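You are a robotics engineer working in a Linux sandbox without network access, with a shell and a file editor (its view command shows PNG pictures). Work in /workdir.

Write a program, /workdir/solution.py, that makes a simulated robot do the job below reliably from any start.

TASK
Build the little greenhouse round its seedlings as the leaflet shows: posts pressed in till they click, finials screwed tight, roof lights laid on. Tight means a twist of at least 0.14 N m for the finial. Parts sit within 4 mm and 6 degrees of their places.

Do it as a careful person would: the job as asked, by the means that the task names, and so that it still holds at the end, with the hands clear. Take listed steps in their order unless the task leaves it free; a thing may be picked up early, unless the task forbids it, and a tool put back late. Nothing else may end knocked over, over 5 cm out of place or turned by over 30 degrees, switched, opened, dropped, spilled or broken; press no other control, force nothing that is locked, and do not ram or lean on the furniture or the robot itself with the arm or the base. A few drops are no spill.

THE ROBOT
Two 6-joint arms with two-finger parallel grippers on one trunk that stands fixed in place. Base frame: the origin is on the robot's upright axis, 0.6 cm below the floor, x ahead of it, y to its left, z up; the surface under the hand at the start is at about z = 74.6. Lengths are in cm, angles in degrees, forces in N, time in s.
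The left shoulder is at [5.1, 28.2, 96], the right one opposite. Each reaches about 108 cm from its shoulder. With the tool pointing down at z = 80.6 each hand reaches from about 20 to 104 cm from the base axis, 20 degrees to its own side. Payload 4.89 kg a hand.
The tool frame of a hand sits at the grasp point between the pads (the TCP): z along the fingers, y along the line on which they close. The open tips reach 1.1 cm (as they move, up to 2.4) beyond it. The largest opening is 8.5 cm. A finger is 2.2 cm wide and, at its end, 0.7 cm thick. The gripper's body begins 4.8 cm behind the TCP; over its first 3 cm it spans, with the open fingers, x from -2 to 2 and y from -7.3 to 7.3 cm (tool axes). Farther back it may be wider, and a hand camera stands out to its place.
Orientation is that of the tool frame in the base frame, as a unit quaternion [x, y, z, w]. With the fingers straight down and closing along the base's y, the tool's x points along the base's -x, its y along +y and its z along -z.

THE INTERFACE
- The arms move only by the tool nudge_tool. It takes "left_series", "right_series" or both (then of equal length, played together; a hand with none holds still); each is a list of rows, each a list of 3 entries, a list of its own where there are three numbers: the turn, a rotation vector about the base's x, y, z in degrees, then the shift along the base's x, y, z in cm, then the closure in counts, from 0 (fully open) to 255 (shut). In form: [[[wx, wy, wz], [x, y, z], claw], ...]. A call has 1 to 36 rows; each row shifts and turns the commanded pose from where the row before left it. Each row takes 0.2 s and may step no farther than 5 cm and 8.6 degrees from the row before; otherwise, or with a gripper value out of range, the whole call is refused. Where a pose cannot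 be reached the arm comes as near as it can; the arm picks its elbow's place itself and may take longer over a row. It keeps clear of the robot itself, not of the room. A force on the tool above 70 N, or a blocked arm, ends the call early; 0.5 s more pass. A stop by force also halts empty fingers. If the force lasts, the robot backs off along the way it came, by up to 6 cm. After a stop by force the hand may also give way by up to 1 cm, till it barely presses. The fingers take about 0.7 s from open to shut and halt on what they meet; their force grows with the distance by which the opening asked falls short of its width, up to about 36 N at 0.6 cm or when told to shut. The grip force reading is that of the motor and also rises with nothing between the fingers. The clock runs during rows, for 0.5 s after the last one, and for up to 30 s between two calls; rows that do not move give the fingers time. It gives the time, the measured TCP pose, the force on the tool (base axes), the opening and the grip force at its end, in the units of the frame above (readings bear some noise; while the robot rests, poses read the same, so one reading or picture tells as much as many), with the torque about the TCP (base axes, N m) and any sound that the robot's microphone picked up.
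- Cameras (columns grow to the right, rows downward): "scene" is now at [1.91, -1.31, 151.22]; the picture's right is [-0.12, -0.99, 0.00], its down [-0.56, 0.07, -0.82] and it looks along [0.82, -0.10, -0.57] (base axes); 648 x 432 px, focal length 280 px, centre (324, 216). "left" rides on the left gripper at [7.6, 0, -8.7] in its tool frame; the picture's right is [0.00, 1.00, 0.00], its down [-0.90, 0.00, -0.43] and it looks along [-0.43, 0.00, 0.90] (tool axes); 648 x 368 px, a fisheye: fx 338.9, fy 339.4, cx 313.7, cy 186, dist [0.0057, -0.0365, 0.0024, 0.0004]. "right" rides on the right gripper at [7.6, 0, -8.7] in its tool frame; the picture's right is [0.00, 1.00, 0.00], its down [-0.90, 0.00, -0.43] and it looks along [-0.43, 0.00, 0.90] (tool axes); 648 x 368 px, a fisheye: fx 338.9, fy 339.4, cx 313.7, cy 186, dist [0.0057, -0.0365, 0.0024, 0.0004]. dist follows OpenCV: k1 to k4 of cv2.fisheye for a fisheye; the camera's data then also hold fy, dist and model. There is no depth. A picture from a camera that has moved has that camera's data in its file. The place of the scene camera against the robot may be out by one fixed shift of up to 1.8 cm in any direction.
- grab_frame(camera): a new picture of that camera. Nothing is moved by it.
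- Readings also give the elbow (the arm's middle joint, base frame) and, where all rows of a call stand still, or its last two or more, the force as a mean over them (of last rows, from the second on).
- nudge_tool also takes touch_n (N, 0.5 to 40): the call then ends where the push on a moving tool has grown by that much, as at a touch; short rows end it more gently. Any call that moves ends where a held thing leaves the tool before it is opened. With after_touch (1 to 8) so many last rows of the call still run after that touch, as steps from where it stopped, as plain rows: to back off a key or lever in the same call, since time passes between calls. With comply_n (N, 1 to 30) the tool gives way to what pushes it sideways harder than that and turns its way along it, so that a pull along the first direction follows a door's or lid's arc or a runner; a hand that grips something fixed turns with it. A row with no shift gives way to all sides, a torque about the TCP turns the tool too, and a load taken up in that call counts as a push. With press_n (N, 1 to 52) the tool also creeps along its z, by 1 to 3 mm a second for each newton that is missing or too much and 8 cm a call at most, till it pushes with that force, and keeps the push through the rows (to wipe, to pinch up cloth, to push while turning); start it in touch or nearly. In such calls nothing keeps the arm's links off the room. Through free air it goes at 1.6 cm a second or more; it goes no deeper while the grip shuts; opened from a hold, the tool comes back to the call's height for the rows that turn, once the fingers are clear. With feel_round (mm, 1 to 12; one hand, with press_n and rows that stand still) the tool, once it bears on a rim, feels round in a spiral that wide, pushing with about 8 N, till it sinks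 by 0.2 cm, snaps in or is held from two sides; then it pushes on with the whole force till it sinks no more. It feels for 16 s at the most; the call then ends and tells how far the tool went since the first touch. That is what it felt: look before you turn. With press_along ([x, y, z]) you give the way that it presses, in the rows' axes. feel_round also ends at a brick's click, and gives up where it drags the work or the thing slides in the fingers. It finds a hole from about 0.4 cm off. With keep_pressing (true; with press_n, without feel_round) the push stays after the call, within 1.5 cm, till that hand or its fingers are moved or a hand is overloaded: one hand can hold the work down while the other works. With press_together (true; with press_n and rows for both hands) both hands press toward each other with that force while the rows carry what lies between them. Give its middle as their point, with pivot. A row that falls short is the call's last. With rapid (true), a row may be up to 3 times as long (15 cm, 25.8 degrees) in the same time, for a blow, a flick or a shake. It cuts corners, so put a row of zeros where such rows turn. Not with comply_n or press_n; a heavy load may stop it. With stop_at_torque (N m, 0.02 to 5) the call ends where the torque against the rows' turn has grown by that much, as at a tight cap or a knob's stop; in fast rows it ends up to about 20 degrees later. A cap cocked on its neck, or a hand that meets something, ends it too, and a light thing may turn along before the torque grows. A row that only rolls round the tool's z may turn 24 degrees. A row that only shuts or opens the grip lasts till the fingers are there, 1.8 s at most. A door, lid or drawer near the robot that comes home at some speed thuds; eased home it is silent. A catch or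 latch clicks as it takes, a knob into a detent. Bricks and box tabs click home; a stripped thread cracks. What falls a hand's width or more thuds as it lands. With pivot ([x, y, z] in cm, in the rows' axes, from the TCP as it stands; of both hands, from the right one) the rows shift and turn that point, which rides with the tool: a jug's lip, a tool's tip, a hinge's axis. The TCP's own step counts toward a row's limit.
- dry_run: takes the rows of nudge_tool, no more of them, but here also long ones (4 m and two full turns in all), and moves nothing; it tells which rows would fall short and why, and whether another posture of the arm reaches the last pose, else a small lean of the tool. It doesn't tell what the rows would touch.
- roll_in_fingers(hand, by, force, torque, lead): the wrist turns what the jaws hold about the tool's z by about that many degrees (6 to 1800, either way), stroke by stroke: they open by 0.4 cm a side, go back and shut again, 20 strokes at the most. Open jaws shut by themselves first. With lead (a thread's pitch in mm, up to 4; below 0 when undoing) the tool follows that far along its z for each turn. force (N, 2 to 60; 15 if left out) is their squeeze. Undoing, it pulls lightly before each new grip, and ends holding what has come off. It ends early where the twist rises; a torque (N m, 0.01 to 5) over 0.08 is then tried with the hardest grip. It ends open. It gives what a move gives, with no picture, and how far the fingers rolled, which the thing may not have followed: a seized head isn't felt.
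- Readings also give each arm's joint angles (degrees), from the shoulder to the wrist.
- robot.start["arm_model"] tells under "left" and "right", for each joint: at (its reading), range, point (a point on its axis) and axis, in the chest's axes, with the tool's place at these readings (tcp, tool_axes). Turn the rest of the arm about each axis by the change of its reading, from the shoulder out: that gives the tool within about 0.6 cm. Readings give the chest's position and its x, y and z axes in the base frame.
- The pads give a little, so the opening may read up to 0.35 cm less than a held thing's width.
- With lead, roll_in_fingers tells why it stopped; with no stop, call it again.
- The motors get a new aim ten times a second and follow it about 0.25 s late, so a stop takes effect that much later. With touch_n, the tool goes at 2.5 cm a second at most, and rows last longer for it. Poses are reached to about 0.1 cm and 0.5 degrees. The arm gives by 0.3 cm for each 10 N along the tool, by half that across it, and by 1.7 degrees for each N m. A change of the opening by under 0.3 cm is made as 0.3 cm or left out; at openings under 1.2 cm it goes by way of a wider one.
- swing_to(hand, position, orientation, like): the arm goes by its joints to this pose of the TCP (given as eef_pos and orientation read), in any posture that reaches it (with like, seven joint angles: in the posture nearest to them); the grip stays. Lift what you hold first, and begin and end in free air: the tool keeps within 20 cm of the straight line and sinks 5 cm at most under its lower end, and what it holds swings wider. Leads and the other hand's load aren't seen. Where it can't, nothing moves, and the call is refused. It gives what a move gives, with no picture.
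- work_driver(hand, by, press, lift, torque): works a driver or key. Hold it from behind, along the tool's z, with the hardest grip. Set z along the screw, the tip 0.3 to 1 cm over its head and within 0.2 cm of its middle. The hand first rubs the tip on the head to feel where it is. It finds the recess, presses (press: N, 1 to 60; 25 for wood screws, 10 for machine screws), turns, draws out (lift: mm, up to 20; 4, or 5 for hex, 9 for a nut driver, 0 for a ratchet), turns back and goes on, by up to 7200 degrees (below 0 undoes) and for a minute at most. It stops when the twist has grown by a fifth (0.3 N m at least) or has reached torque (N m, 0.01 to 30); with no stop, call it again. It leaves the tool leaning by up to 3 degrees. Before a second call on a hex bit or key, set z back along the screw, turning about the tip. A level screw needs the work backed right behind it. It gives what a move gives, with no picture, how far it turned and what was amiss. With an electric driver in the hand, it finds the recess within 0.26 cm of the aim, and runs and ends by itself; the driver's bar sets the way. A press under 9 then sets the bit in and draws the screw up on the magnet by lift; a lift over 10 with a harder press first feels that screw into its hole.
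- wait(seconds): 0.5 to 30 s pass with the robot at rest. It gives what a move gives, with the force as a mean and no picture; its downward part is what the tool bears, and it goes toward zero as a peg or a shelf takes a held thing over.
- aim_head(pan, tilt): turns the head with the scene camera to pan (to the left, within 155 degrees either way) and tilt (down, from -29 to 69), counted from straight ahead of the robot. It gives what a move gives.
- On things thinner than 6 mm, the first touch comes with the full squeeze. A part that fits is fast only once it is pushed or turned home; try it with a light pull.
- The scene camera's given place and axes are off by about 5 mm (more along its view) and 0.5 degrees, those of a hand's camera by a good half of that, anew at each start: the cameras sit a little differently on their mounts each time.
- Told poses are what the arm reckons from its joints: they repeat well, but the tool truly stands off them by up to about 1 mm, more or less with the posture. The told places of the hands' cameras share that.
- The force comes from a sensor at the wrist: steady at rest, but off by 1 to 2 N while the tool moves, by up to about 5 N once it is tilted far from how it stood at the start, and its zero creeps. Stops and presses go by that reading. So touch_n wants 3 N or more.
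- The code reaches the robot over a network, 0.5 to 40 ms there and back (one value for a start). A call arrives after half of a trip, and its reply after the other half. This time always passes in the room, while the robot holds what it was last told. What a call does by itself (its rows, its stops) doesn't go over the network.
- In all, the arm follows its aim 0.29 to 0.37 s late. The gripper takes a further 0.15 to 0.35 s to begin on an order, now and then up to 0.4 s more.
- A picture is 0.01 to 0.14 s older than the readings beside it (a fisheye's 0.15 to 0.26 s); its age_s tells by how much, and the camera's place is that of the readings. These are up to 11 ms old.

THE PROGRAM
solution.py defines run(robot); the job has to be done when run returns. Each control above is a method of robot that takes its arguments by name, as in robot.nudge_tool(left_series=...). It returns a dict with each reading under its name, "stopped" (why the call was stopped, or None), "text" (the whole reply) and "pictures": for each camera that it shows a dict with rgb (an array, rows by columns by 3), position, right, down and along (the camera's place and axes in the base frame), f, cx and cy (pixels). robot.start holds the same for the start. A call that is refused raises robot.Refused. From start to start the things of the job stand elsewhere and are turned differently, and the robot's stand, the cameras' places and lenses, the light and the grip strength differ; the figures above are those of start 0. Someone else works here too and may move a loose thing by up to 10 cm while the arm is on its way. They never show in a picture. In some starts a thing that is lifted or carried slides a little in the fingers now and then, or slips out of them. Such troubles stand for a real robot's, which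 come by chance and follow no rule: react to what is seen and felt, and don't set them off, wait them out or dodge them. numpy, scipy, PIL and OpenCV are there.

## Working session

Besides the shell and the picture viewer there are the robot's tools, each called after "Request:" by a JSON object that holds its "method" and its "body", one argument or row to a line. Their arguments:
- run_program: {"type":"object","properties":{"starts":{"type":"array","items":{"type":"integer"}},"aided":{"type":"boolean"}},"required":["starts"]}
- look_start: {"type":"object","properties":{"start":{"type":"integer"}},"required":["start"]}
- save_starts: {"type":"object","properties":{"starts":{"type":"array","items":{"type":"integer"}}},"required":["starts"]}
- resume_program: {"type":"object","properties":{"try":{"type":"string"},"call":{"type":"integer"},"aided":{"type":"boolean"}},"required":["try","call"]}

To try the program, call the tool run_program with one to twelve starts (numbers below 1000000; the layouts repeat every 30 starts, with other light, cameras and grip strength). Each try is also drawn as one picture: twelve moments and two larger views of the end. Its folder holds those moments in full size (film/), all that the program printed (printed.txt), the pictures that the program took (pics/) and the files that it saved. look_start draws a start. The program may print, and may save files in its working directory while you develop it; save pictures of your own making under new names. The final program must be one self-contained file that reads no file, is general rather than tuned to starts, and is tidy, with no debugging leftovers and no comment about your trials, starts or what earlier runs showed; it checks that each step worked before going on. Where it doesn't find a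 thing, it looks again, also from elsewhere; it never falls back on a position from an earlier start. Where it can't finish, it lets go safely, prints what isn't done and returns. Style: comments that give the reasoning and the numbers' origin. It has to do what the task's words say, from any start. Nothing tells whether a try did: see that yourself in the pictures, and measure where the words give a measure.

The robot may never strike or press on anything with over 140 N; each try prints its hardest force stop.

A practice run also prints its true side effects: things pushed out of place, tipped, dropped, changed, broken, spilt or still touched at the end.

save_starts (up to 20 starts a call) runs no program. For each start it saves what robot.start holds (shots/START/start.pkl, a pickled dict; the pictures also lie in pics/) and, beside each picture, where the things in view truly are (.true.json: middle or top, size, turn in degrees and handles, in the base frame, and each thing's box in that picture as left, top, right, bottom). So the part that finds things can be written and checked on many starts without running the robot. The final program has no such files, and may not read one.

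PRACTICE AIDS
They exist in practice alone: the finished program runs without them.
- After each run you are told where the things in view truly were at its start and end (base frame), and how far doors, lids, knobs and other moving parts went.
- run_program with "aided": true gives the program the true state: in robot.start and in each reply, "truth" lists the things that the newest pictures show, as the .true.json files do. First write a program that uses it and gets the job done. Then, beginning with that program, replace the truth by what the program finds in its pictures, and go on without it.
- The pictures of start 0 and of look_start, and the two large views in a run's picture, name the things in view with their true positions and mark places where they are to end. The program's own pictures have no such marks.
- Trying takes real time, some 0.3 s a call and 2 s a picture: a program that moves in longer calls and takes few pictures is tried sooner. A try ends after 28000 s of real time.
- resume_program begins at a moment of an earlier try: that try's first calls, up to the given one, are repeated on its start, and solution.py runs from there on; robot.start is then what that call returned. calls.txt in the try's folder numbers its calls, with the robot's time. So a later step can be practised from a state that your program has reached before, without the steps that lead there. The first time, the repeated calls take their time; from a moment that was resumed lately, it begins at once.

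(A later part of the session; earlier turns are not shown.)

```bash
cd /workdir && cat src/50_arm.py
```

```text
# ---------------------------------------------------------------- the arms

SIDES = {'left': 1, 'right': -1}
FULL_STRETCH = 80.8         # upper arm and forearm together are 81.7 long
DOWN = pose(turn=(0, 180, 0))


def arm_base(side):
    return np.array([6, 42 * side, 96])


def posture(side, T):
    """For tool poses: the distance from shoulder to wrist, the last joint's angle, and the three wrist
    joints' places. The link lengths are those of the robot's arm model."""
    x, z = T[..., :3, 0], T[..., :3, 2]
    third = T[..., :3, 3] - 24.2 * z
    dx, dy = np.moveaxis((third - arm_base(side))[..., :2], -1, 0)
    swing = np.arctan2(dy, dx) + side * np.arcsin(np.minimum(1, 13.4 / np.hypot(dx, dy)))
    aside = np.stack([-np.sin(swing), np.cos(swing), 0 * swing], -1)
    back = unit(np.cross(aside, z))
    second = third + 10 * back
    first = second + 13.4 * side * aside
    roll = np.degrees(np.arctan2(dot(np.cross(back, x), z), dot(back, x)))
    return norm(first - arm_base(side), axis=-1), roll, np.stack([first, second, third], -2)


def raised(T, height):
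    return upright(z=height) @ T


def within_reach(side, T):
    """The pose, drawn toward the shoulder if the arm is too short for it."""
    step = upright(*0.2 * unit((arm_base(side) - T[:3, 3])[:2]))
    for _ in range(300):
        if posture(side, T)[0] <= FULL_STRETCH:
            break
        T = step @ T
    return T


def between(side, start, end, step):
    """Poses along a straight line, no more than a row apart; the last joint keeps off its stop."""
    rolls = posture(side, start)[1], posture(side, end)[1]
    count = max(1, int(np.ceil(norm(end[:3, 3] - start[:3, 3]) / step)), int(abs(rolls[1] - rolls[0]) / 9))
    while True:
        way = [start]
        for share in np.arange(1, count + 1) / count:
            T = start + share * (end - start)
            z = T[:3, 2] = unit(T[:3, 2])
            wrist = posture(side, T)[2]
            x = apply(pose(turn=z * np.interp(share, (0, 1), rolls)), unit(wrist[1] - wrist[2]))
            T[:3, :2] = np.column_stack([x, np.cross(z, x)])
            way.append(T)
        if all(norm(turn_of(b @ inv(a))) < 8.4 for a, b in zip(way, way[1:])):
            return way[1:]
        count += 1


def gripper_points(shut, opened):
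    """Points on the fingers, between two openings, and half a cm outside the rest of the hand."""
    tip, y = tip_reach(shut), opened / 2
    fingers = [(x, b, z) for x in (-1.1, -0.4, 0.4, 1.1) for b, z in (
        (y, tip), (y + 0.8, tip), (y + 1.4, tip - 0.7), (y + 1.5, tip - 2.2))]
    links = [(x, b, z) for x in (-2.2, -0.8, 0.8, 2.2) for b, z in (
        (y + 0.8, tip - 3.7), (y + 2, tip - 3.6), (y + 3.4, tip - 3.8), (y / 2 + 5, -4), (7.2, -6.5))]
    body = [(4.3 * np.cos(a), 4.3 * np.sin(a), z) for a in np.arange(12) * np.pi / 6 for z in (-7.5, -12, -17)]
    camera = itertools.product((-6.5, 6, 8.2, 10.3), (-2.8, -1, 1, 2.8), (-7.4, -12.5))
    return np.array([(x, i * b, z) for x, b, z in fingers + links for i in BOTH] + body + list(camera))


def room_round(things, side, T, points):
    """The least gap between the things and these points of the hand, the wrist or the forearm."""
    stretch, _, wrist = posture(side, T)
    elbow = (arm_base(side) + wrist[0]) / 2 + (0, 0, np.sqrt(max(0, FULL_STRETCH ** 2 - stretch ** 2)) / 2)
    spine = np.linspace([elbow, *wrist[:2]], wrist, 9).reshape(-1, 3)
    # The links are 3.9 cm in radius, and their caps stand out further.
    return min(gaps(things, apply(T, points)).min(), gaps(things, spine, 9.0).min() - 5.5)


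class Trouble(Exception):
    """A step has not worked."""


class GivenUp(Exception):
    """A step has failed too often."""


class Hand:
    def __init__(self, robot, name):
        self.robot, self.name, self.side = robot, name, SIDES[name]
        self.mount = np.eye(4)      # the camera's true pose against its told one
        self.closure, self.sounds = 0, ''
        self.load = None            # what the fingers hold,
        self.grip = None            # its pose in them when last known,
        self.origin = None          # and the pose and parent that it was lifted from
        self.note(robot.start)

    def note(self, reply):
        turn = Rotation.from_quat(reply[self.name + '_orientation']).as_rotvec(degrees=True)
        self.T = pose(reply[self.name + '_eef_pos'], turn)
        self.width = reply[self.name + '_width']
        self.sounds += str(reply.get('heard', ''))

    def order(self, control, **arguments):
        try:
            reply = getattr(self.robot, control)(**arguments)
        except self.robot.Refused as refusal:
            raise Trouble(f'the robot refuses: {refusal}') from None
        self.note(reply)
        return reply

    @property
    def empty(self):
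        return self.width < 0.2     # half the thinnest part

    def play(self, way, **options):
        """Runs through the poses, a row each; returns why it stopped early, if so. The rows start from
        the measured pose, so every move also makes good what the one before missed."""
        rows = [[turn_of(b @ inv(a)).tolist(), (b - a)[:3, 3].tolist(), self.closure]
                for a, b in zip([self.T, *way], way)]
        for first in range(0, len(rows), 36):
            stopped = self.order('nudge_tool', **{self.name + '_series': rows[first:first + 36]}, **options)['stopped']
            if self.load and (self.empty or 'left the tool' in str(stopped)):
                raise Trouble(f'the {self.load.kind} has slipped out')
            if stopped:
                return stopped

    def move(self, *stations, step=3.5):
        """A move through free air, with a last row to come to rest in."""
        way = [T for a, b in zip([self.T, *stations], stations) for T in between(self.side, a, b, step)]
        stopped = self.play(way + way[-1:])
        if stopped:
            raise Trouble(stopped)

    def feel(self, goal, step=0.15, force=4):
        """A slow move that ends at a touch; says whether it touched."""
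        stopped = self.play(between(self.side, self.T, goal, step), touch_n=force)
        if 'blocked' in str(stopped):
            raise Trouble(stopped)
        return bool(stopped)

    def settle(self, goal, points=((0, 0, 0),), within=0.06):
        """Corrects until these points, in the tool's frame, are where the goal has them."""
        for _ in range(4):
            if norm((apply(goal, points) - apply(self.T, points)) * (1, 1, 0.4), axis=1).max() < within:
                break
            self.play(between(self.side, self.T, goal, 2))

    def ask_for(self, width):
        """Sets the opening that the fingers take up during the next move."""
        self.closure = int(np.clip(round(255 * (1 - width / 8.5)), 0, 255))

    def open_to(self, width):
        self.ask_for(width)
        self.play([self.T])

    def look(self):
        return View(self.robot.grab_frame(camera=self.name)['pictures'][self.name], self)
```

```bash
cd /workdir && cat src/60_plan.py
```

```text
# ---------------------------------------------------------------- planning

class Grasp:
    """The tool's pose against a part, the part's width there, and whether it can be fitted when so held."""

    def __init__(self, T, width, tilt, builds):
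        self.T, self.width, self.tilt, self.builds = T, width, tilt, builds


def pinches(low, bite, spots, tilts=(0, 10, 20, 30), rest=np.eye(4), builds=True):
    """Grasps from above, for a part that has the pose `rest` on the table.

    low:   the height that the finger tips go down to.
    bite:  how far above the tips it is pinched.
    spots: where it can be pinched: x, y, the side that the camera is on, and its width there.
    tilts: how far the hand may lean toward that side.
    """
    grasps = []
    for (x, y, yaw, width), tilt in itertools.product(spots, tilts):
        T, tip = upright(x, y, 0, yaw + 180) @ pose(turn=(0, -tilt, 0)) @ DOWN, tip_reach(width)
        # As the hand leans, a shallow pinch moves toward the pads' lower corner.
        T[:2, 3] -= T[:2, :3] @ (max(0, 1.1 - bite) * np.clip(tilt / 30, -1, 1), 0, tip - bite)
        T[2, 3] = low + abs(T[2, :3]) @ (1.1, 0, tip)
        grasps.append(Grasp(inv(rest) @ T, width, tilt, builds))
    return grasps


class Handling:
    """How a kind of part is held.

    folds: how many turns about its upright leave it looking the same.
    entry: how far it slides down into its place.
    """

    def __init__(self, folds, entry, grasps):
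        self.entry, self.grasps, self.rests = entry, grasps, []
        self.turns = np.array([upright(yaw=360 * k / folds) for k in range(folds)])

    def lying(self, rest, lows, width, builds, along=(0,)):
        """Adds how it lies when toppled, top toward -x. The hand leans that way to take it, and the
        other way to stand it up; held otherwise, it can only be laid down elsewhere."""
        self.rests = [upright(yaw=yaw) @ rest for yaw in range(0, 360, 45)]
        self.grasps += pinches(lows[0], 0.55, [(0, 0, 0, width)], (-40, -50), rest, builds)
        for low, x in itertools.product(lows, along):
            self.grasps += pinches(low, 0.55, [(x, 0, yaw, width) for yaw in (0, 180)], (0, 20, 40), rest, False)
        return self


# Long parts are pinched off their middle, so that the camera, 7.7 cm to the side, sees one end go in.
FAR = (0, 10, 20, 30, 40, 50)           # leaning brings the wrist nearer
ENDWAYS = (0, -10, -18, -25, 10)        # leaning further the other way would hide that end
HANDLING = {
    'plinth': Handling(2, 0, pinches(1.5, 0.5, [(6, 0, yaw, 2) for yaw in (0, 180)] + [
        (9.6, y, yaw, 3.6) for y in (-2.8, 2.8) for yaw in (90, 270)], (0, 10, 20))),
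    'pot': Handling(24, 1.2, pinches(2.2, 1.2, [(0, 0, 0, 4.22)], FAR)).lying(
        pose((3.45, 0, 1.47), (0, -79, 0)), (1.4, 2.55), 4.22, True),     # 2.55 clears the plinth
    'post': Handling(4, 1.2, pinches(7, 1.5, [(0, 0, 0, 1.8)])).lying(
        pose((8, 0, 0.9), (0, -90, 0)), (0.3, 1.15), 1.8, True, (-1.4, 0.8, 3, 5.2, 7.4)),
    'long pane': Handling(2, 10, pinches(7, 1.5, [(5.75, 0, 0, 0.4)], ENDWAYS)),
    'short pane': Handling(2, 10, pinches(7, 1.5, [(2.25, 0, 0, 0.4)], ENDWAYS)),
    'gable': Handling(2, 0.8, pinches(1.4, 1.4, [(1.5, 0, 0, 1.8)])
                      + pinches(1.95, 1.2, [(1.5, 0, 0, 1.8)])).lying(      # 1.95 clears the post rack
        pose((6.35, 0, 0.9), (0, -90, 0)) @ upright(yaw=90), (0.2,), 0.6, False),     # by its stud
    'beam': Handling(2, 1.9, pinches(0.15, 0.4, [(3.2, 0, 0, 2.4)]) + pinches(
        0.3, 0.4, [(x, 0, 0, 2.4) for x in (-10, -6.5, -3.2, 0, 6.5, 10)], (0, 20), builds=False)),
    # A finial is screwed about the tool's axis, so that has to be its own.
    'finial': Handling(24, 0.9, pinches(0.15, 0.45, [(0, 0, 0, 2.2)], FAR[:1])
                       + pinches(0.15, 0.45, [(0, 0, 0, 2.2)], FAR[1:], builds=False)).lying(
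        pose((0.67, 0, 1.61), (0, -123, 0)), (0.3, 1.3), 2.2, False),
    'roof light': Handling(2, 1.2, pinches(1.38, 0.65, [(0, 0, yaw, 1.47) for yaw in range(0, 180, 30)], FAR)),
}
# So near the table the hand can't turn a finial all the way up, but let go at 30 degrees it rights itself.
HANDLING['finial'].rests += [upright(yaw=yaw) @ pose((0, 0, 1), (0, -30, 0)) for yaw in range(0, 360, 45)]
SLOPE = pose((0, 4.38, EAVES + 2.86), (-30, 0, 0)) @ upright(z=-0.6)
# The leaflet's steps: the kind of part, and its places on the plinth.
STEPS = {
    'pot': [upright(x, y, DECK - 1.2) for x, y in SEATS],
    'post': [upright(x, y, DECK) for x, y in SOCKETS],
    'long pane': [upright(0, 6.3 * i, DECK) for i in BOTH],
    'short pane': [upright(9.8 * i, 0, DECK, 90) for i in BOTH],
    'gable': [upright(9.8 * i, 0, EAVES, 90) for i in BOTH],
    'beam': [upright(0, 0, RIDGE)],
    'finial': [upright(9.8 * i, 0, RIDGE + 1) for i in BOTH],
    'roof light': [SLOPE, upright(yaw=180) @ SLOPE],
}
APPROACH = 4.5      # from this far above a grasp the open fingers are clear of any part


def efforts(scene, kind, poses, building=False, spare=0.2):
    """How awkward it is to hold a part at each of these poses, by pose, arm, grasp and turn of the
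    part; inf where the arm is too short, or would meet the wall."""
    handling = HANDLING[kind]
    poses = np.asarray(poses)[:, None] @ handling.turns
    result = np.full((len(poses), 2, len(handling.grasps), len(handling.turns)), np.inf, np.float32)
    for g, grasp in enumerate(handling.grasps):
        if building and not grasp.builds:
            continue
        T = raised(poses @ grasp.T, max(APPROACH, handling.entry + 2) if building else APPROACH)
        tilt = np.degrees(np.arccos(np.clip(-T[..., 2, 2], -1, 1)))
        for a, side in enumerate(SIDES.values()):
            stretch, roll, wrist = posture(side, T)
            cost = (tilt / 25) ** 2 + abs(grasp.tilt) / 40 + abs(roll) / 300 + 1.5 * ramp(stretch, 76, 80) ** 2
            cost += not grasp.builds
            cost[(stretch > FULL_STRETCH - spare) | (abs(roll) > 160) | (tilt > 51)
                 | (apply(inv(scene.table.T), wrist)[..., 1].min(-1) < 6)] = np.inf
            result[:, a, g] = cost
    return result


def crowding(things, side, place, grasp, slack):
    """The cost of having little room round the hand; inf if it would touch."""
    table, *rest = things
    T, points = place @ grasp.T, gripper_points(grasp.width, grasp.width + 2 * slack)
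    gap = room_round(rest, side, T, points)
    return np.inf if gap < 0.12 or room_round([table], side, T, points) < 0.1 else 3 * ramp(gap, 1.2, 0) ** 2


def cheapest(costs, extra, most=400):
    """The index with the least cost + extra(index), and that sum. Extras are dear, so few are asked for."""
    best = None, np.inf
    for flat in np.argsort(costs, axis=None)[:most]:
        index = np.unravel_index(flat, np.shape(costs))
        if costs[index] >= best[1]:
            break
        best = min(best, (index, costs[index] + extra(*index)), key=lambda b: b[1])
    return best


def best_turn(scene, part, T, costs, a, g, slack=0.7):
    """Which turn of a part at T suits arm a and grasp g best, given the efforts, and at what cost."""
    handling, things, side = HANDLING[part.kind], scene.others(part), list(SIDES.values())[a]
    return cheapest(costs[a, g], lambda t: crowding(things, side, T @ handling.turns[t], handling.grasps[g], slack))


class Carry:
    """The best arm and grasp to bring a part from one pose to another; cost is inf if there is none.
    A slide keeps the part's ends as they are, where a carry may swap them."""

    def __init__(self, scene, part, start, end, building=False, slide=False, busy=None):
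        handling = HANDLING[part.kind]
        costs = [efforts(scene, part.kind, [start])[0], efforts(scene, part.kind, [end], building)[0]]
        if slide:
            costs = [sum(costs) / 2] * 2
        chosen = {}

        def extra(a, g):
            take = best_turn(scene, part, start, costs[0], a, g)
            put = take if slide else best_turn(scene, part, end, costs[1], a, g, 0.5)
            chosen[a, g] = take[0], put[0]
            return take[1] + put[1] - least[a, g]

        least = costs[0].min(-1) + costs[1].min(-1)
        # Changing arms takes time, and what has been tried already may fail in the same way again.
        dislike = [[0.7 * (name != busy) + part.tried.count((a, g)) for g in range(len(handling.grasps))]
                   for a, name in enumerate(SIDES)]
        self.choice, self.cost = cheapest(least + dislike, extra)
        if self.choice:
            self.arm, self.grasp = list(SIDES)[self.choice[0]], handling.grasps[self.choice[1]]
            self.take_turn, self.put_turn = (handling.turns[t] for t in chosen[self.choice])


def footprint(scene, things, move=np.eye(4)):
    """Points round the things, just above the table, after this move."""
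    points = np.vstack([apply(move @ t.T, t.shape.rim) for t in things])
    points[:, 2] = scene.level + 0.1
    return points


def in_the_way(scene, thing, goal):
    """What a thing would meet if it slid to the goal, or leave without room for the fingers, and the
    points that it sweeps."""
    start, turn = thing.T, yaw_of(inv(thing.T) @ goal)
    moves = [pose(share * (goal - start)[:3, 3]) @ start @ upright(yaw=share * turn) @ inv(start)
             for share in np.linspace(0, 1, 9)]
    swept = [footprint(scene, family(thing, scene.things), move) for move in moves]
    met = []
    for other in scene.others(thing, scene.table):
        before, least, after = (sideways_gap(other, points) for points in (swept[0], np.vstack(swept), swept[-1]))
        loose = other.kind in STEPS and not other.parent
        # The emptied post rack may stand too close to the pane rack, and may then be nudged a little.
        margin = -1.5 if other.kind == 'post rack' and thing.kind == 'pane rack' else 1
        if least < min(margin, before - 0.05) or loose and after < min(3.2, before - 0.05):
            met.append(other)
    return met, np.vstack(swept)


def sideways_gap(thing, points):
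    """The least distance, seen from above, between a thing and the points."""
    hull = ConvexHull(apply(thing.T, thing.shape.corners)[:, :2], qhull_options='QJ').equations
    return (points[:, :2] @ hull[:, :2].T + hull[:, 2]).max(1).min()


def spare_place(scene, part, goals, avoid):
    """A free place on the table, off the points to avoid, that a part can be brought to and from
    which it can go on to one of its goals."""
    handling, racked = HANDLING[part.kind], part.kind in RACKED
    standing = [upright(yaw=yaw) for yaw in range(0, 360 // len(handling.turns), 30)]
    spots = np.array([scene.table.T @ upright(x, y) @ rest for x in np.arange(4, 42, 2) for y in np.arange(10, 116, 2)
                      for rest in standing * (not racked) + handling.rests * bool(racked or part.toppled)])
    if not len(spots):
        return None
    others = scene.others(part, scene.table)

    def room(T):
        stand_in = Thing(part.kind, T)
        foot = footprint(scene, [stand_in])
        near = [t for t in others if norm((t.middle - stand_in.middle)[:2]) < t.shape.radius + part.shape.radius + 4]
        gap = min([sideways_gap(stand_in, avoid)] + [sideways_gap(t, foot) for t in near])
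        return np.inf if gap < 2.5 else 2 * ramp(gap, 5, 2.5)

    spots = spots[[scene.on_table(apply(T, part.shape.corners), 2.5).all() and norm((T - part.T)[:2, 3]) > 1 for T in spots]]
    turned = efforts(scene, part.kind, spots)
    there = turned.min(-1)
    here = efforts(scene, part.kind, [part.T])[0]
    now = np.reshape([best_turn(scene, part, part.T, here, a, g)[1] for a, g in np.ndindex(there[0].shape)], (2, -1))
    later = efforts(scene, part.kind, goals, building=True).min((0, -1))
    if part.toppled and not racked:     # it may have to be stood up on the table before it can go on
        later = np.minimum(later, [20 if grasp.tilt <= -40 else np.inf for grasp in handling.grasps])
    costs = (now + there).min((1, 2)) + (there + later).min((1, 2))

    def extra(i):
        cost = room(spots[i]) - costs[i]
        for other in (now, later):
            if cost < np.inf:
                cost += cheapest(other + there[i], lambda a, g: best_turn(
                    scene, part, spots[i], turned[i], a, g)[1] - there[i, a, g])[1]
        return cost

    index, _ = cheapest(costs + norm(spots[:, :2, 3] - part.T[:2, 3], axis=1) / 30, extra, 4000)
    return index and spots[index]


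def first_to_move(scene, part):
    """The part itself, unless a loose neighbour leaves no room to take it."""
    foot, cleared = footprint(scene, [part]), copy.copy(scene)
    near = [t for t in scene.others(part) if t.kind in STEPS and not t.parent and sideways_gap(t, foot) < 5]
    near.sort(key=lambda t: sideways_gap(t, foot))
    cleared.things = scene.others(*near)
    if Carry(cleared, part, part.T, part.T).cost == np.inf:
        return part
    return next((t for t in [part, *near] if Carry(scene, t, t.T, t.T).cost < np.inf), part)


def bed_down(scene, part):
    """A part that is measured as nearly standing or lying on the table does so exactly."""
    handling, corners = HANDLING[part.kind], part.shape.corners
    if part.kind == 'post' and part.toppled:    # its outline hardly tells its roll, but it rests on a face
        part.T = part.T @ upright(yaw=np.degrees(np.arctan2(part.T[2, 1], part.T[2, 0])))
    rests = [upright(z=-corners[:, 2].min()), *handling.rests[:1]]
    rest = max((T @ turn for T in rests for turn in handling.turns), key=lambda T: T[2, :3] @ part.T[2, :3])
    turn = Rotation.align_vectors([(0, 0, 1)], [part.T[:3, :3] @ rest[2, :3]])[0].as_rotvec(degrees=True)
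    T = pose((*part.middle[:2], scene.level + apply(rest, part.shape.middle)[2]), turn) @ pose(-part.middle) @ part.T
    if norm(apply(T - part.T, corners), axis=1).mean() < 0.65:
        part.T = T


def tell_ends(scene, part, views):
    """Outlines tell neither the ends of a lying post apart, nor a lying finial from a standing one.
    The post's pale tenon does, and so does the finial's dark bore."""
    def light(T, points, facing=(1, 0, 0)):
        weights = [max(0.01, unit(apply(inv(T), view.T[:3, 3])) @ facing) ** 2 for view in views]
        return np.average([np.median(view.light(apply(T, points))) for view in views], weights=weights)

    if part.kind == 'post' and part.toppled:
        tenon, beside = (list(itertools.product([0.6], (-y, y), (-0.5, -0.9))) for y in (0.4, 0.9))
        part.T = max(part.T, part.T @ pose((0, 0, 10), (180, 0, 0)), key=lambda T: light(T, tenon) - light(T, beside) / 2)
    if part.kind == 'finial':
        knurl = apply(part.T, (0, 0, 0.8))
        poses = [upright(*knurl[:2], scene.level, yaw) @ HANDLING['finial'].rests[0] for yaw in range(0, 360, 5)]
        bores = [light(T, [(0, 0, 0)], (0, 0, -1)) for T in poses]
        log('ends', min(bores), 5 * np.argmin(bores))
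        if min(bores) < 3.85:       # brass doesn't get darker than 4.1, even in shade
            part.T = poses[np.argmin(bores)]
            scene.follow(part, views, (0.15, 0.15, 0, 0, 0, 8), pose(knurl))


def shifts(T, xs, ys, yaws):
    """Poses round this one, and the cost of moving a thing so far."""
    grid = np.array(list(itertools.product(xs, ys, yaws)))
    poses = np.array([upright(x, y) @ T @ upright(yaw=yaw) for x, y, yaw in grid])
    return poses, norm(grid[:, :2], axis=1) / 3 + abs(grid[:, 2]) / 20 + 2 * grid.any(1)


def best_shift(scene, thing, handle, poses, costs, serves=lambda: True):
    """The best of these poses that a thing can be slid to by its handle, once loose parts are cleared."""
    def extra(i):
        start, cost = thing.T, 0
        if not np.allclose(poses[i], start):
            met, swept = in_the_way(scene, thing, poses[i])
            if not scene.on_table(swept, 1.5).all() or any(t.parent or t.kind not in STEPS for t in met):
                return np.inf
            cost = 4 * len(met) + 6 * max(0, 1 - sideways_gap(scene.all('post rack')[0], swept))
            cost += Carry(scene, handle, handle.T, poses[i] @ inv(start) @ handle.T, slide=True).cost / 3
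        thing.T = poses[i]
        good = cost < np.inf and serves()
        thing.T = start
        return cost if good else np.inf

    index, _ = cheapest(costs, extra, 3000)
    return index and poses[index]


def building_site(scene, plinth):
    """Where the plinth has to stand for the arms to reach every place on it, with a little to spare."""
    sites, costs = shifts(plinth.T, range(-26, 4, 2), range(-10, 26, 2), range(-75, 91, 15))
    for kind, places in STEPS.items():
        parts = [t.T for t in scene.all(kind)]
        take = efforts(scene, kind, parts, spare=0.8).min(-1)
        if kind == 'long pane':
            if not np.isfinite(take).any((1, 2)).all():
                # Their rack will be turned toward the left arm, and sweeps a circle as it goes.
                rack = inv(sites) @ scene.all('pane rack')[0].T[:, 3]
                costs = costs + 8 * (norm(np.maximum(abs(rack[:, :2]) - (11.8, 8.3), 0), axis=1) < 12.8)
            take = np.array([[0], [200]])
        elif kind in ('post', 'short pane'):
            take = np.minimum(take, 200).mean(0)
        else:
            take = np.minimum(take, 4).mean(0)  # these can be stood on the table to change hands
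        for place in places[:1] if kind == 'pot' else places:
            put = efforts(scene, kind, sites @ place, building=True, spare=1.1).min(-1)
            costs = costs + (take + put).min((1, 2)) / 2
    return best_shift(scene, plinth, plinth, sites, costs)


def rack_site(scene, handle, home, panes, places, last):
    """Where the pane rack has to be slid, by the pane that serves as its handle, for one of the panes to
    get to the first of the places. Before the last pane leaves it, it has to be back about at `home`."""
    rack, kind = handle.parent, panes[0].kind
    sites, costs = shifts(home, range(-8, 5), (-6, -4, -2, -1, 0, 1, 2), range(-80, 81, 10))
    sites, costs = np.array([rack.T, *sites]), np.array([-1, *costs])
    off = inv(home) @ sites
    costs[(norm(off[:, :2, 3], axis=1) > 3.2) | (off[:, 0, 0] < np.cos(np.radians(21)))] += np.inf if last else 3
    takes = [efforts(scene, kind, sites @ pane.local, spare=1.1).min(-1) for pane in panes]
    for take, pane in zip(takes, panes):
        take[0] = efforts(scene, kind, [pane.T]).min(-1)    # where it stands, nothing needs to be spared
    puts = efforts(scene, kind, places, building=True).min(-1)
    jobs = np.array([[(take + put).min((1, 2)) for take in takes] for put in puts])
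    costs += np.where(jobs[0].min(0) < np.inf, np.minimum(jobs, 25).mean((0, 1)), np.inf)
    return best_shift(scene, rack, handle, sites, costs, lambda: any(
        Carry(scene, pane, pane.T, places[0], building=True).cost < np.inf for pane in panes))
```

```bash
cd /workdir && sed -n 1,250p src/70_job.py
```

```text
# ---------------------------------------------------------------- the job

KIT = ['beam', 'pane rack', 'post rack'] + 2 * ['gable'] + 2 * ['roof light'] + 5 * ['pot'] + 2 * ['finial']


class Builder:
    def __init__(self, robot):
        self.scene = Scene()
        self.hands = {name: Hand(robot, name) for name in SIDES}
        self.busy, self.house = 'left', None
        self.lost = None    # a thing that has to be found again before the work goes on
        self.homes = {}     # where things stood before they were slid
        self.outlooks = itertools.cycle(((0, 0), (6, -12), (-6, 12)))
        self.to_do = {kind: list(places) for kind, places in STEPS.items()}

    # ---- getting about

    def travel(self, hand, goal):
        """Goes up, across and down, as low as leaves 2 cm round the hand and its load."""
        points = gripper_points(hand.width, max(hand.width, 8.5 * (1 - hand.closure / 255)))
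        if hand.load:
            points = np.vstack([points, apply(hand.load.local, hand.load.shape.rim)])
        things, start, goal = self.scene.others(hand), hand.T, within_reach(hand.side, goal)
        best = -np.inf, None
        for rise, back in sorted(itertools.product(range(0, 27, 3), (0, 8, 16)), key=sum):
            top = min(start[2, 3], goal[2, 3]) + rise
            ends = [within_reach(hand.side, raised(T, max(0, top - T[2, 3]))) for T in (start, goal)]
            way = [ends[0], *[upright(-back) @ T for T in ends if back], ends[1]]
            least = min(room_round(things, hand.side, T, points)
                        for a, b in zip(way, way[1:]) for T in between(hand.side, a, b, 2))
            best = max(best, (least, way), key=lambda b: b[0])
            if least > 2:
                break
        if best[0] < 0.1:
            raise Trouble('there is no free way')
        hand.move(*best[1], goal)

    def park(self, hand):
        self.travel(hand, upright(38, 32 * hand.side, 106) @ DOWN)

    def use(self, name):
        """The hand of that name, with the other one out of its way."""
        if self.busy != name:
            self.park(self.hands['left' if name == 'right' else 'right'])
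            self.busy = name
        return self.hands[name]

    def look_at(self, target, distance=44, name=None):
        hand = self.use(name or ('left' if target[1] > 0 else 'right'))
        for tilt in range(0, 41, 5):
            # The part of the picture that the fingers leave free is centred 14 degrees off the tool's axis.
            T = pose(target, (0, -tilt, 0)) @ DOWN @ pose((0.24 * distance - 7.7, 0, 8.6 - 0.97 * distance))
            while apply(inv(self.scene.table.T), posture(hand.side, T)[2])[:, 1].min() < 8:
                T = upright(y=1) @ T
            if posture(hand.side, T)[0] < 79:
                break
        while room_round(self.scene.things[1:], hand.side, T, gripper_points(8.5, 8.5)) < 2:
            T = raised(T, 1)
        hand.closure = 0
        self.travel(hand, T)
        return hand.look()

    # ---- finding the things

    def look_all_over(self):
        """Pictures of the whole table, each time from somewhat other places."""
        rounds = {'right': ((14, 26), (42, 26), (40, 58), (16, 58)), 'left': ((14, 98), (38, 98), (38, 66), (16, 66))}
        corner = self.scene.table.T @ upright(*next(self.outlooks))
        return [self.look_at(apply(corner, (x, y, 0)), name=name) for name in rounds for x, y in rounds[name]]

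    def survey(self):
        scene = self.scene = Scene()
        views, self.busy = [], 'left'
        for x, y in ((60, 22), (52, 28), (70, 20)):
            for hand in self.hands.values():
                hand.move(raised(hand.T, max(0, 104 - hand.T[2, 3])), upright(x, y * hand.side, 110) @ DOWN)
                views.append(hand.look())
            if scene.find_table(views, 74.6):
                break
        else:
            raise Trouble('the table is not seen')
        views += self.look_all_over()
        self.house = scene.add('plinth', views, height=0.8)
        if not self.house:
            raise Trouble('the plinth is not seen')
        scene.find_table(views, self.house.T[2, 3])
        scene.calibrate(views)
        scene.find_bystanders(views)
        missing = [kind for kind in KIT if not scene.add(kind, views)]
        if missing:
            views += self.look_all_over()
        for kind in missing:
            if not scene.add(kind, views):
                raise Trouble(f'a {kind} is not seen')
        scene.calibrate(views)

    def play_of(self, thing):
        """How far off a thing is likely to be. What doesn't stand on the table top may also lean."""
        lean = 0.6 * bool(thing.parent or thing.T[2, 3] > self.scene.level + 0.4)
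        return np.array([0.15, 0.15, 0.03 * (thing is self.house), lean, lean, 0.75])

    def track(self, thing, views):
        if not self.scene.follow(thing, views, self.play_of(thing)):
            self.lost = thing
            raise Trouble(f'the {thing.kind} is not where it was')

    def look_round(self, thing, distance):
        centre = self.scene.area(thing, 1)[0]
        return [self.look_at(centre + (x * distance, y, 0), distance, self.busy) for x, y in ((0, 0), (-0.2, 12), (0.15, -12))]

    def search(self, thing, views):
        """Looks for a thing near where it was, then all over the table; a closer look has to bear out the find."""
        scene, before = self.scene, thing.T
        for within in (18, None):
            for seek in (scene.seek, scene.seek_fallen)[:1 + (thing.kind in STEPS)]:
                close = seek(thing, views, within) and self.look_round(thing, 24 + thing.shape.radius)
                if close and seek(thing, close, 3):
                    if thing.kind in STEPS:
                        bed_down(scene, thing)
                        tell_ends(scene, thing, close)
                    return True
                thing.T = before
            views = within and self.look_all_over()

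    def find_again(self, thing):
        """Looks from three sides at where a thing was, and measures all that stands there."""
        scene, views = self.scene, self.look_round(thing, 44)
        near = [t for t in scene.others(thing) if norm((t.middle - thing.middle)[:2]) < 18
                and t.kind in HANDLING and t.parent is not self.house]

        def gone(t):
            lean = 2 * self.play_of(t)[3]
            return not scene.follow(t, views, (0.15, 0.15, 0 if t.parent else 0.1 * lean, lean, lean, 1))

        # From this far off, a toppled finial looks like a standing one.
        missing, rack = [t for t in [*near, thing] if gone(t) or t is thing and t.kind == 'finial'], thing.parent
        for other in missing:
            if other is not thing and not other.parent:
                scene.seek(other, views, 12)    # it may only be hidden, and will be looked for in its turn
        if thing not in missing or rack and set(family(rack, scene.things)[1:]) <= set(missing) and self.search(rack, views):
            return
        thing.attach(None)
        if not self.search(thing, views):
            thing.attach(rack)
            raise Trouble(f'a {thing.kind} is not seen')

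    # ---- handling

    def grasp(self, part, carry):
        """Shuts the fingers on a part, and returns the hand."""
        hand, grasp, width = self.use(carry.arm), carry.take_turn @ carry.grasp.T, carry.grasp.width
        before = part.T @ grasp
        way_out = unit((0, 0, 1) - before[2, 1] * before[:3, 1])     # upward between the pads
        part.tried.append(carry.choice)
        hand.ask_for(width + 1.4)
        self.travel(hand, pose(8 * way_out) @ before)
        # The part may be moved while the hand is on its way, so it looks again just before going in.
        for _ in range(2):
            self.track(part, [hand.look()])
            goal = part.T @ grasp
            if norm((goal - before)[:3, 3]) > 0.8:
                raise Trouble(f'the {part.kind} has moved')
            hand.move(within_reach(hand.side, pose(APPROACH * way_out) @ goal))
        self.lost = part
        if not hand.feel(goal, 0.4):
            hand.settle(goal, within=0.08)
        if norm((hand.T - goal)[:3, 3]) > 0.5:
            hand.move(pose(4 * way_out) @ hand.T)
            raise Trouble(f'the arm meets something on its way to the {part.kind}')
        hand.open_to(0)
        if abs(hand.width - width) > min(0.35, width / 2):
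            self.let_go(hand)
            raise Trouble(f'the fingers have missed the {part.kind}')
        self.lost = None
        return hand

    def pick_up(self, part, carry):
        hand = self.grasp(part, carry)
        start, rack = hand.origin = part.T @ carry.take_turn, part.parent
        # The pads centre the part between them and square it with their faces.
        off = inv(hand.T) @ start @ carry.grasp.T
        part.parent, hand.load = hand, part
        part.local = hand.grip = pose(off[:3, 3] * (1, 0, 1), turn_of(off) * (0, 1, 0)) @ inv(carry.grasp.T)
        # A part that leans in its rack is straightened, or it would jam there and take the rack along.
        straight = upright(*part.T[:3, 3], yaw_of(part.T)) @ inv(part.local) if part.kind in RACKED and not part.toppled else hand.T
        # A pane that sits wrong in the house has to be drawn out of its grooves.
        lift = APPROACH if rack else max(APPROACH, HANDLING[part.kind].entry + 1)
        hand.move(straight, within_reach(hand.side, raised(straight, lift)), step=1.5)
        return hand

    def let_go(self, hand, parent=None):
        if hand.load:
            hand.load.attach(parent)
        hand.load = hand.origin = None
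        if hand.closure == 255:
            hand.open_to(hand.width + 1)
        hand.move(within_reach(hand.side, raised(hand.T, APPROACH)), step=1.5)

    def put_down(self, hand, spot, parent=None):
        part = hand.load
        goal = spot @ inv(part.local)
        self.travel(hand, raised(goal, 3))
        hand.settle(within_reach(hand.side, raised(goal, 2.5)), within=0.1)
        hand.feel(raised(goal, 0.5), 0.5) or hand.feel(raised(goal, -0.5))
        self.let_go(hand, parent)
        part.T = spot

    def recover(self):
        """After a step that failed: frees the hand, and finds what has got lost."""
        hand = self.hands[self.busy]
        part, origin = hand.load, hand.origin
        if part:
            hand.order('wait', seconds=0.5)     # by now emptied fingers have shut
            if hand.empty or not origin:
                self.lost = part
                self.let_go(hand)
                if origin and norm((part.T - origin[0])[:2, 3]) < 2:
                    part.parent, part.T = origin[1], origin[0]
                elif origin:
                    part.T = upright(*part.T[:2, 3], self.scene.level, yaw_of(part.T))
            else:
                self.put_down(hand, *origin)
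        if self.lost:
            self.find_again(self.lost)
            self.lost = None

    def persist(self, step, *args):
        for tries_left in reversed(range(6)):
            try:
                self.recover()
                return step(*args)
            except Trouble as trouble:
                print(f'{trouble}; {"trying again" if tries_left else "giving up"}')
                if not tries_left:
                    raise GivenUp(trouble) from None

    # ---- making room and bringing things within reach

    def set_aside(self, part, goals, avoid):
        spot = spare_place(self.scene, part, goals, avoid)
        if spot is None:
            self.lost = part
            raise Trouble(f'the {part.kind} cannot be brought within reach')
        carry = Carry(self.scene, part, part.T, spot, busy=self.busy)
        self.put_down(self.pick_up(part, carry), spot @ carry.put_turn)
        if not part.toppled:
            part.T = upright(*spot[:2, 3], self.scene.level, yaw_of(part.T))

    def slide(self, thing, handle, site):
```

```bash
cd /workdir && sed -n 251,500p src/70_job.py
```

```text
        """Slides the plinth or the pane rack over the table, after clearing its way."""
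        if site is None:
            raise Trouble(f'there is no room to move the {thing.kind}')
        if np.allclose(site, thing.T):
            return
        met, swept = in_the_way(self.scene, thing, site)
        for part in met:
            house = site if thing is self.house else self.house.T
            self.persist(self.set_aside, part, house @ np.array(STEPS[part.kind]), swept)
        carry = Carry(self.scene, handle, handle.T, site @ inv(thing.T) @ handle.T, slide=True, busy=self.busy)
        if carry.cost == np.inf:
            raise Trouble(f'there is no room to take hold of the {thing.kind}')
        hand = self.grasp(handle, carry)
        self.homes.setdefault(thing, thing.T)
        thing.attach(hand)
        hand.load = thing
        blocked = hand.feel(site @ inv(thing.local), 0.5, 15)
        self.let_go(hand)
        self.find_again(thing)
        if blocked or norm((thing.T - site)[:3, 3]) > 1.2 or abs(yaw_of(inv(site) @ thing.T)) > 6:
            raise Trouble(f'the {thing.kind} does not slide')

    def place_plinth(self):
        self.slide(self.house, self.house, building_site(self.scene, self.house))

    def place_rack(self, kind, places):
        spare = self.stock('short pane')
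        racked = [pane for pane in spare if pane.parent]
        if not racked or not all(pane.parent for pane in self.stock(kind)):
            return
        handle = min(racked, key=lambda pane: pane.local[1, 3])
        rack = handle.parent
        home = self.homes.get(rack, rack.T)
        self.slide(rack, handle, rack_site(self.scene, handle, home, self.stock(kind), self.house.T @ places, len(spare) == 1))

    # ---- building

    def stock(self, kind):
        return [t for t in self.scene.all(kind) if t.parent is not self.house]

    def measure(self, hand, gauged=False):
        """One picture shows both the house and the held part, so the camera's errors drop out."""
        view, part, here = hand.look(), hand.load, hand.T
        part.local = hand.grip
        # A part can only pivot between the pads and slide along them, which its weight makes it do downward.
        pads = here @ upright(z=1.3)
        pads[:3, 0] = unit(np.cross(pads[:3, 1], (0, 0, 1)))
        pads[:3, 2] = np.cross(pads[:3, 0], pads[:3, 1])
        sag, sags = (0.01, ()) if gauged else (0.12, (0.35, 0.7, 1.05))
        # A pane is held far off its middle; a finial has to stay on the tool's axis.
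        pivot = 2.5 if 'pane' in part.kind else 0 if part.kind == 'finial' else 1
        if not self.scene.follow(part, [view], (0.1, 0.04, sag, 0.15, pivot, 0.15), pads, sags):
            raise Trouble(f'the {part.kind} has slid in the fingers')
        if not self.scene.follow(self.house, [view], (0.15, 0.15, 0, 0, 0, 0.75)):
            # Close up, the play between the roof's parts can spoil the match.
            hand.move(within_reach(hand.side, raised(here, 12)))
            self.track(self.house, [hand.look()])
            hand.move(here, step=2)

    def insert(self, hand, place):
        """Lowers the held part into its place, till it is felt to have gone all the way."""
        part = hand.load
        entry, pane = HANDLING[part.kind].entry, 'pane' in part.kind
        gauged = part.kind not in ('pot', 'roof light')                 # these two have play to spare
        rest = {'finial': 0.77, 'pot': 0.6}.get(part.kind, 0.3)         # a finial's thread takes it 0.6 above home
        way_in = unit(place[:3, 2] + (0, 0, 1))                         # a roof light has to pass the beam
        foot = part.shape.corners[part.shape.corners[:, 2] < 0.1]

        def goal(height, lean=np.eye(4)):
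            return within_reach(hand.side, self.house.T @ pose(height * way_in) @ place @ lean @ inv(part.local))

        def height():
            return (part.T - self.house.T @ place)[2, 3]

        self.travel(hand, goal(entry + 3))
        for _ in range(3):
            self.measure(hand)
            if gauged:
                # The camera looks along the way that parts slide in the fingers. So the part is first stood
                # on the rim beside its place: that tells how low it hangs, and how far it has to go.
                beside = upright(y=0.68) @ dipped(part, 0, 0.8 * pane)
                hand.move(goal(entry + 1.4, beside), step=1.5)
                if hand.feel(goal(entry - 0.6, beside)):
                    log('gauge', part.kind, height() - entry - beside[2, 3])
                    part.T = raised(part.T, entry + beside[2, 3] - height())
                    hand.grip = part.local
            # A gable would hide both its posts from the camera if it were right over them.
            hand.move(goal(entry + 0.6, upright(y=2.4 * (part.kind == 'gable'))), step=1.5)
            self.measure(hand, gauged)
            hand.settle(goal(entry + 0.4), apply(part.local, foot))
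            if pane:
                # A pane has 1 mm of play along its length. So the corner that is seen dips into its groove
                # with room to spare, and is pushed lightly home there before the other one comes down.
                hand.move(goal(entry + 0.25, dipped(part, -0.17, 0.8)))
                if not hand.feel(goal(entry - 0.4, dipped(part, -0.17, 0.8))) or height() < entry + 0.25:
                    hand.move(goal(entry - 0.4, dipped(part, 0.1, 0.8)))
                    hand.feel(goal(entry - 0.5, dipped(part, 0.1, 0)))
                    if not hand.feel(goal(entry - 0.8)) or height() < entry - 0.3:
                        hand.feel(goal(0.5), 0.5, 8)
            elif not hand.feel(goal(entry - 0.6)):
                hand.feel(goal(-0.5))
            # A firmer push gets past chamfers and friction; failing that, the hand feels round for the way in.
            # A pane that stands on a post would only pivot in the fingers.
            for _ in range(0 if pane and height() > entry - 0.3 else 3):
                before = height()
                log('height', height())
                if before > 0.3:
                    hand.feel(goal(-0.8), 0.3, 10)
                if before - height() < 0.15:
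                    break
            if height() > rest and not pane:
                hand.play([hand.T] * 2, press_n=8, feel_round=3, press_along=[0, 0, -1])
                hand.move(raised(hand.T, 0.5))      # takes off the 8 N that the arm has given way to
                hand.feel(raised(hand.T, -entry - 0.8), 0.2, 6)
            log('height', height())
            if height() < rest + 0.3 * (not gauged):
                return
            hand.move(goal(entry + 3), step=1.5)
        raise Trouble(f'the {part.kind} does not go in')

    def press_home(self, hand):
        for force in (22, 32, 40):
            if 'snap' not in hand.sounds and not hand.feel(raised(hand.T, -3.5), 0.25, force):
                break       # it gives way in the fingers
        if 'snap' not in hand.sounds:
            hand.move(within_reach(hand.side, raised(hand.T, APPROACH)), step=1)
            raise Trouble('the post does not click')

    def screw_tight(self, hand):
        """The thread has six turns of 1 mm, so a twist that rises before five are done means a jam."""
        part, start, turns = hand.load, hand.T, 0
        hand.load = None    # the fingers open between the strokes
        for _ in range(6):
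            # 0.2 N m leaves the wrist sensor's error of 0.03 well above the 0.14 asked for.
            reply = hand.order('roll_in_fingers', hand=hand.name, by=800, force=20, torque=0.2, lead=1)
            turns += reply['fingers rolled'] / 360
            tight = 'torque asked for' in str(reply['stopped'])
            if hand.width < 1.6:    # the bare stud is 0.6 cm thick
                hand.open_to(3)
                hand.load, hand.origin = part, None
                raise Trouble('the finial has fallen off')
            hand.ask_for(hand.width)
            if tight:
                break
            hand.settle(raised(start, 0.15 - 0.1 * min(turns, 6)), within=0.08)
        if not (tight and turns > 5):
            for _ in range(4):
                if hand.order('roll_in_fingers', hand=hand.name, by=-900, force=30, lead=-1)['stopped']:
                    break
            hand.open_to(0)
        hand.load = part
        if not (tight and turns > 5):
            raise Trouble('the finial does not screw tight')

    def inspect(self, hand, part, place):
        """Looks from the side, where a part that rides up at one end shows it; in doubt, from more sides."""
        views = []
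        for offset in ((0, 15 * hand.side, 0), (-12, 0, 0), (0, -15 * hand.side, 0)):
            part.local = place
            views.append(self.look_at(part.middle + offset, 27, hand.name))
            self.scene.follow(self.house, views, self.play_of(self.house))
            log('inspect', part.kind)
            seen = self.scene.follow(part, views, (0.05, 0.05, 0.15, 0.5, 1, 0.3), part.T)
            off = apply(part.local, part.shape.corners) - apply(place, part.shape.corners)
            # A pot can only ride up on its seat's rim, 1.2 cm high; other parts even on a gable's lip, 0.65 cm high.
            ledge = 1.2 if part.kind == 'pot' else 0.65
            if seen and norm(off.mean(0)) < 0.56 * ledge and norm(off, axis=1).max() < 0.92 * ledge:
                part.local = place
                return
        part.attach(None)
        self.lost = part
        raise Trouble(f'the {part.kind} does not sit right')

    def install(self, kind, place):
        def best():
            goal, parts = self.house.T @ place, self.stock(kind)
            astray = [part for part in parts if part.toppled or norm((part.T - goal)[:2, 3]) < 2.5]
            return min(((Carry(self.scene, part, part.T, goal, building=True, busy=self.busy), part)
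                        for part in astray or parts), key=lambda pair: pair[0].cost)

        carry, part = best()
        for _ in range(4):      # to make room round it, to turn it, to stand it up, and to bring it nearer
            if carry.cost == np.inf and not part.parent:
                first = first_to_move(self.scene, part)
                goals = self.house.T @ np.array([place] if first is part else STEPS[first.kind])
                self.set_aside(first, goals, footprint(self.scene, [self.house]))
                carry, part = best()
        if carry.cost == np.inf:
            self.lost = part
            raise Trouble(f'the {kind} cannot be brought to its place')
        hand = self.pick_up(part, carry)
        hand.sounds = ''
        self.insert(hand, place @ carry.put_turn)
        if kind == 'post':
            self.press_home(hand)
        if kind == 'finial':
            self.screw_tight(hand)
        self.let_go(hand, self.house)
        part.local = place
        if kind not in ('post', 'finial'):
            self.inspect(hand, part, place)

    def build(self):
        self.persist(self.survey)
        self.persist(self.place_plinth)
        for kind, places in self.to_do.items():
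            if kind != 'pot':
                # The far places come first: nothing is in front of them yet, and the rack may still be turned.
                places.sort(key=lambda place: -norm((self.house.T @ place)[:3, 3] - arm_base(1)))
            while places:
                if 'pane' in kind:
                    self.persist(self.place_rack, kind, np.array(places))
                self.persist(self.install, kind, places[0])
                del places[0]

    def finish(self):
        """Puts down what a hand may still hold, and takes the hands clear."""
        hand = self.hands[self.busy]
        with contextlib.suppress(Trouble):
            self.recover()
        with contextlib.suppress(Trouble):
            if hand.load:
                hand.feel(raised(hand.T, -30), 0.5)
                self.let_go(hand)
        with contextlib.suppress(Trouble):
            self.park(hand)


def dipped(pane, shift, rise):
    """A pane shifted along its length, with its hind corner raised."""
    half = pane.shape.corners[:, 0].max()
    return pose((half + shift, 0, 0), (0, np.degrees(rise / (2 * half)), 0)) @ upright(-half)


def run(robot):
    builder = Builder(robot)
    try:
        builder.build()
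        print('The greenhouse is built.')
    except GivenUp as trouble:
        left = ', '.join(f'{len(places)} x {kind}' for kind, places in builder.to_do.items() if places)
        print(f'Not finished, since {trouble}. Still to be fitted: {left}.')
    builder.finish()
```

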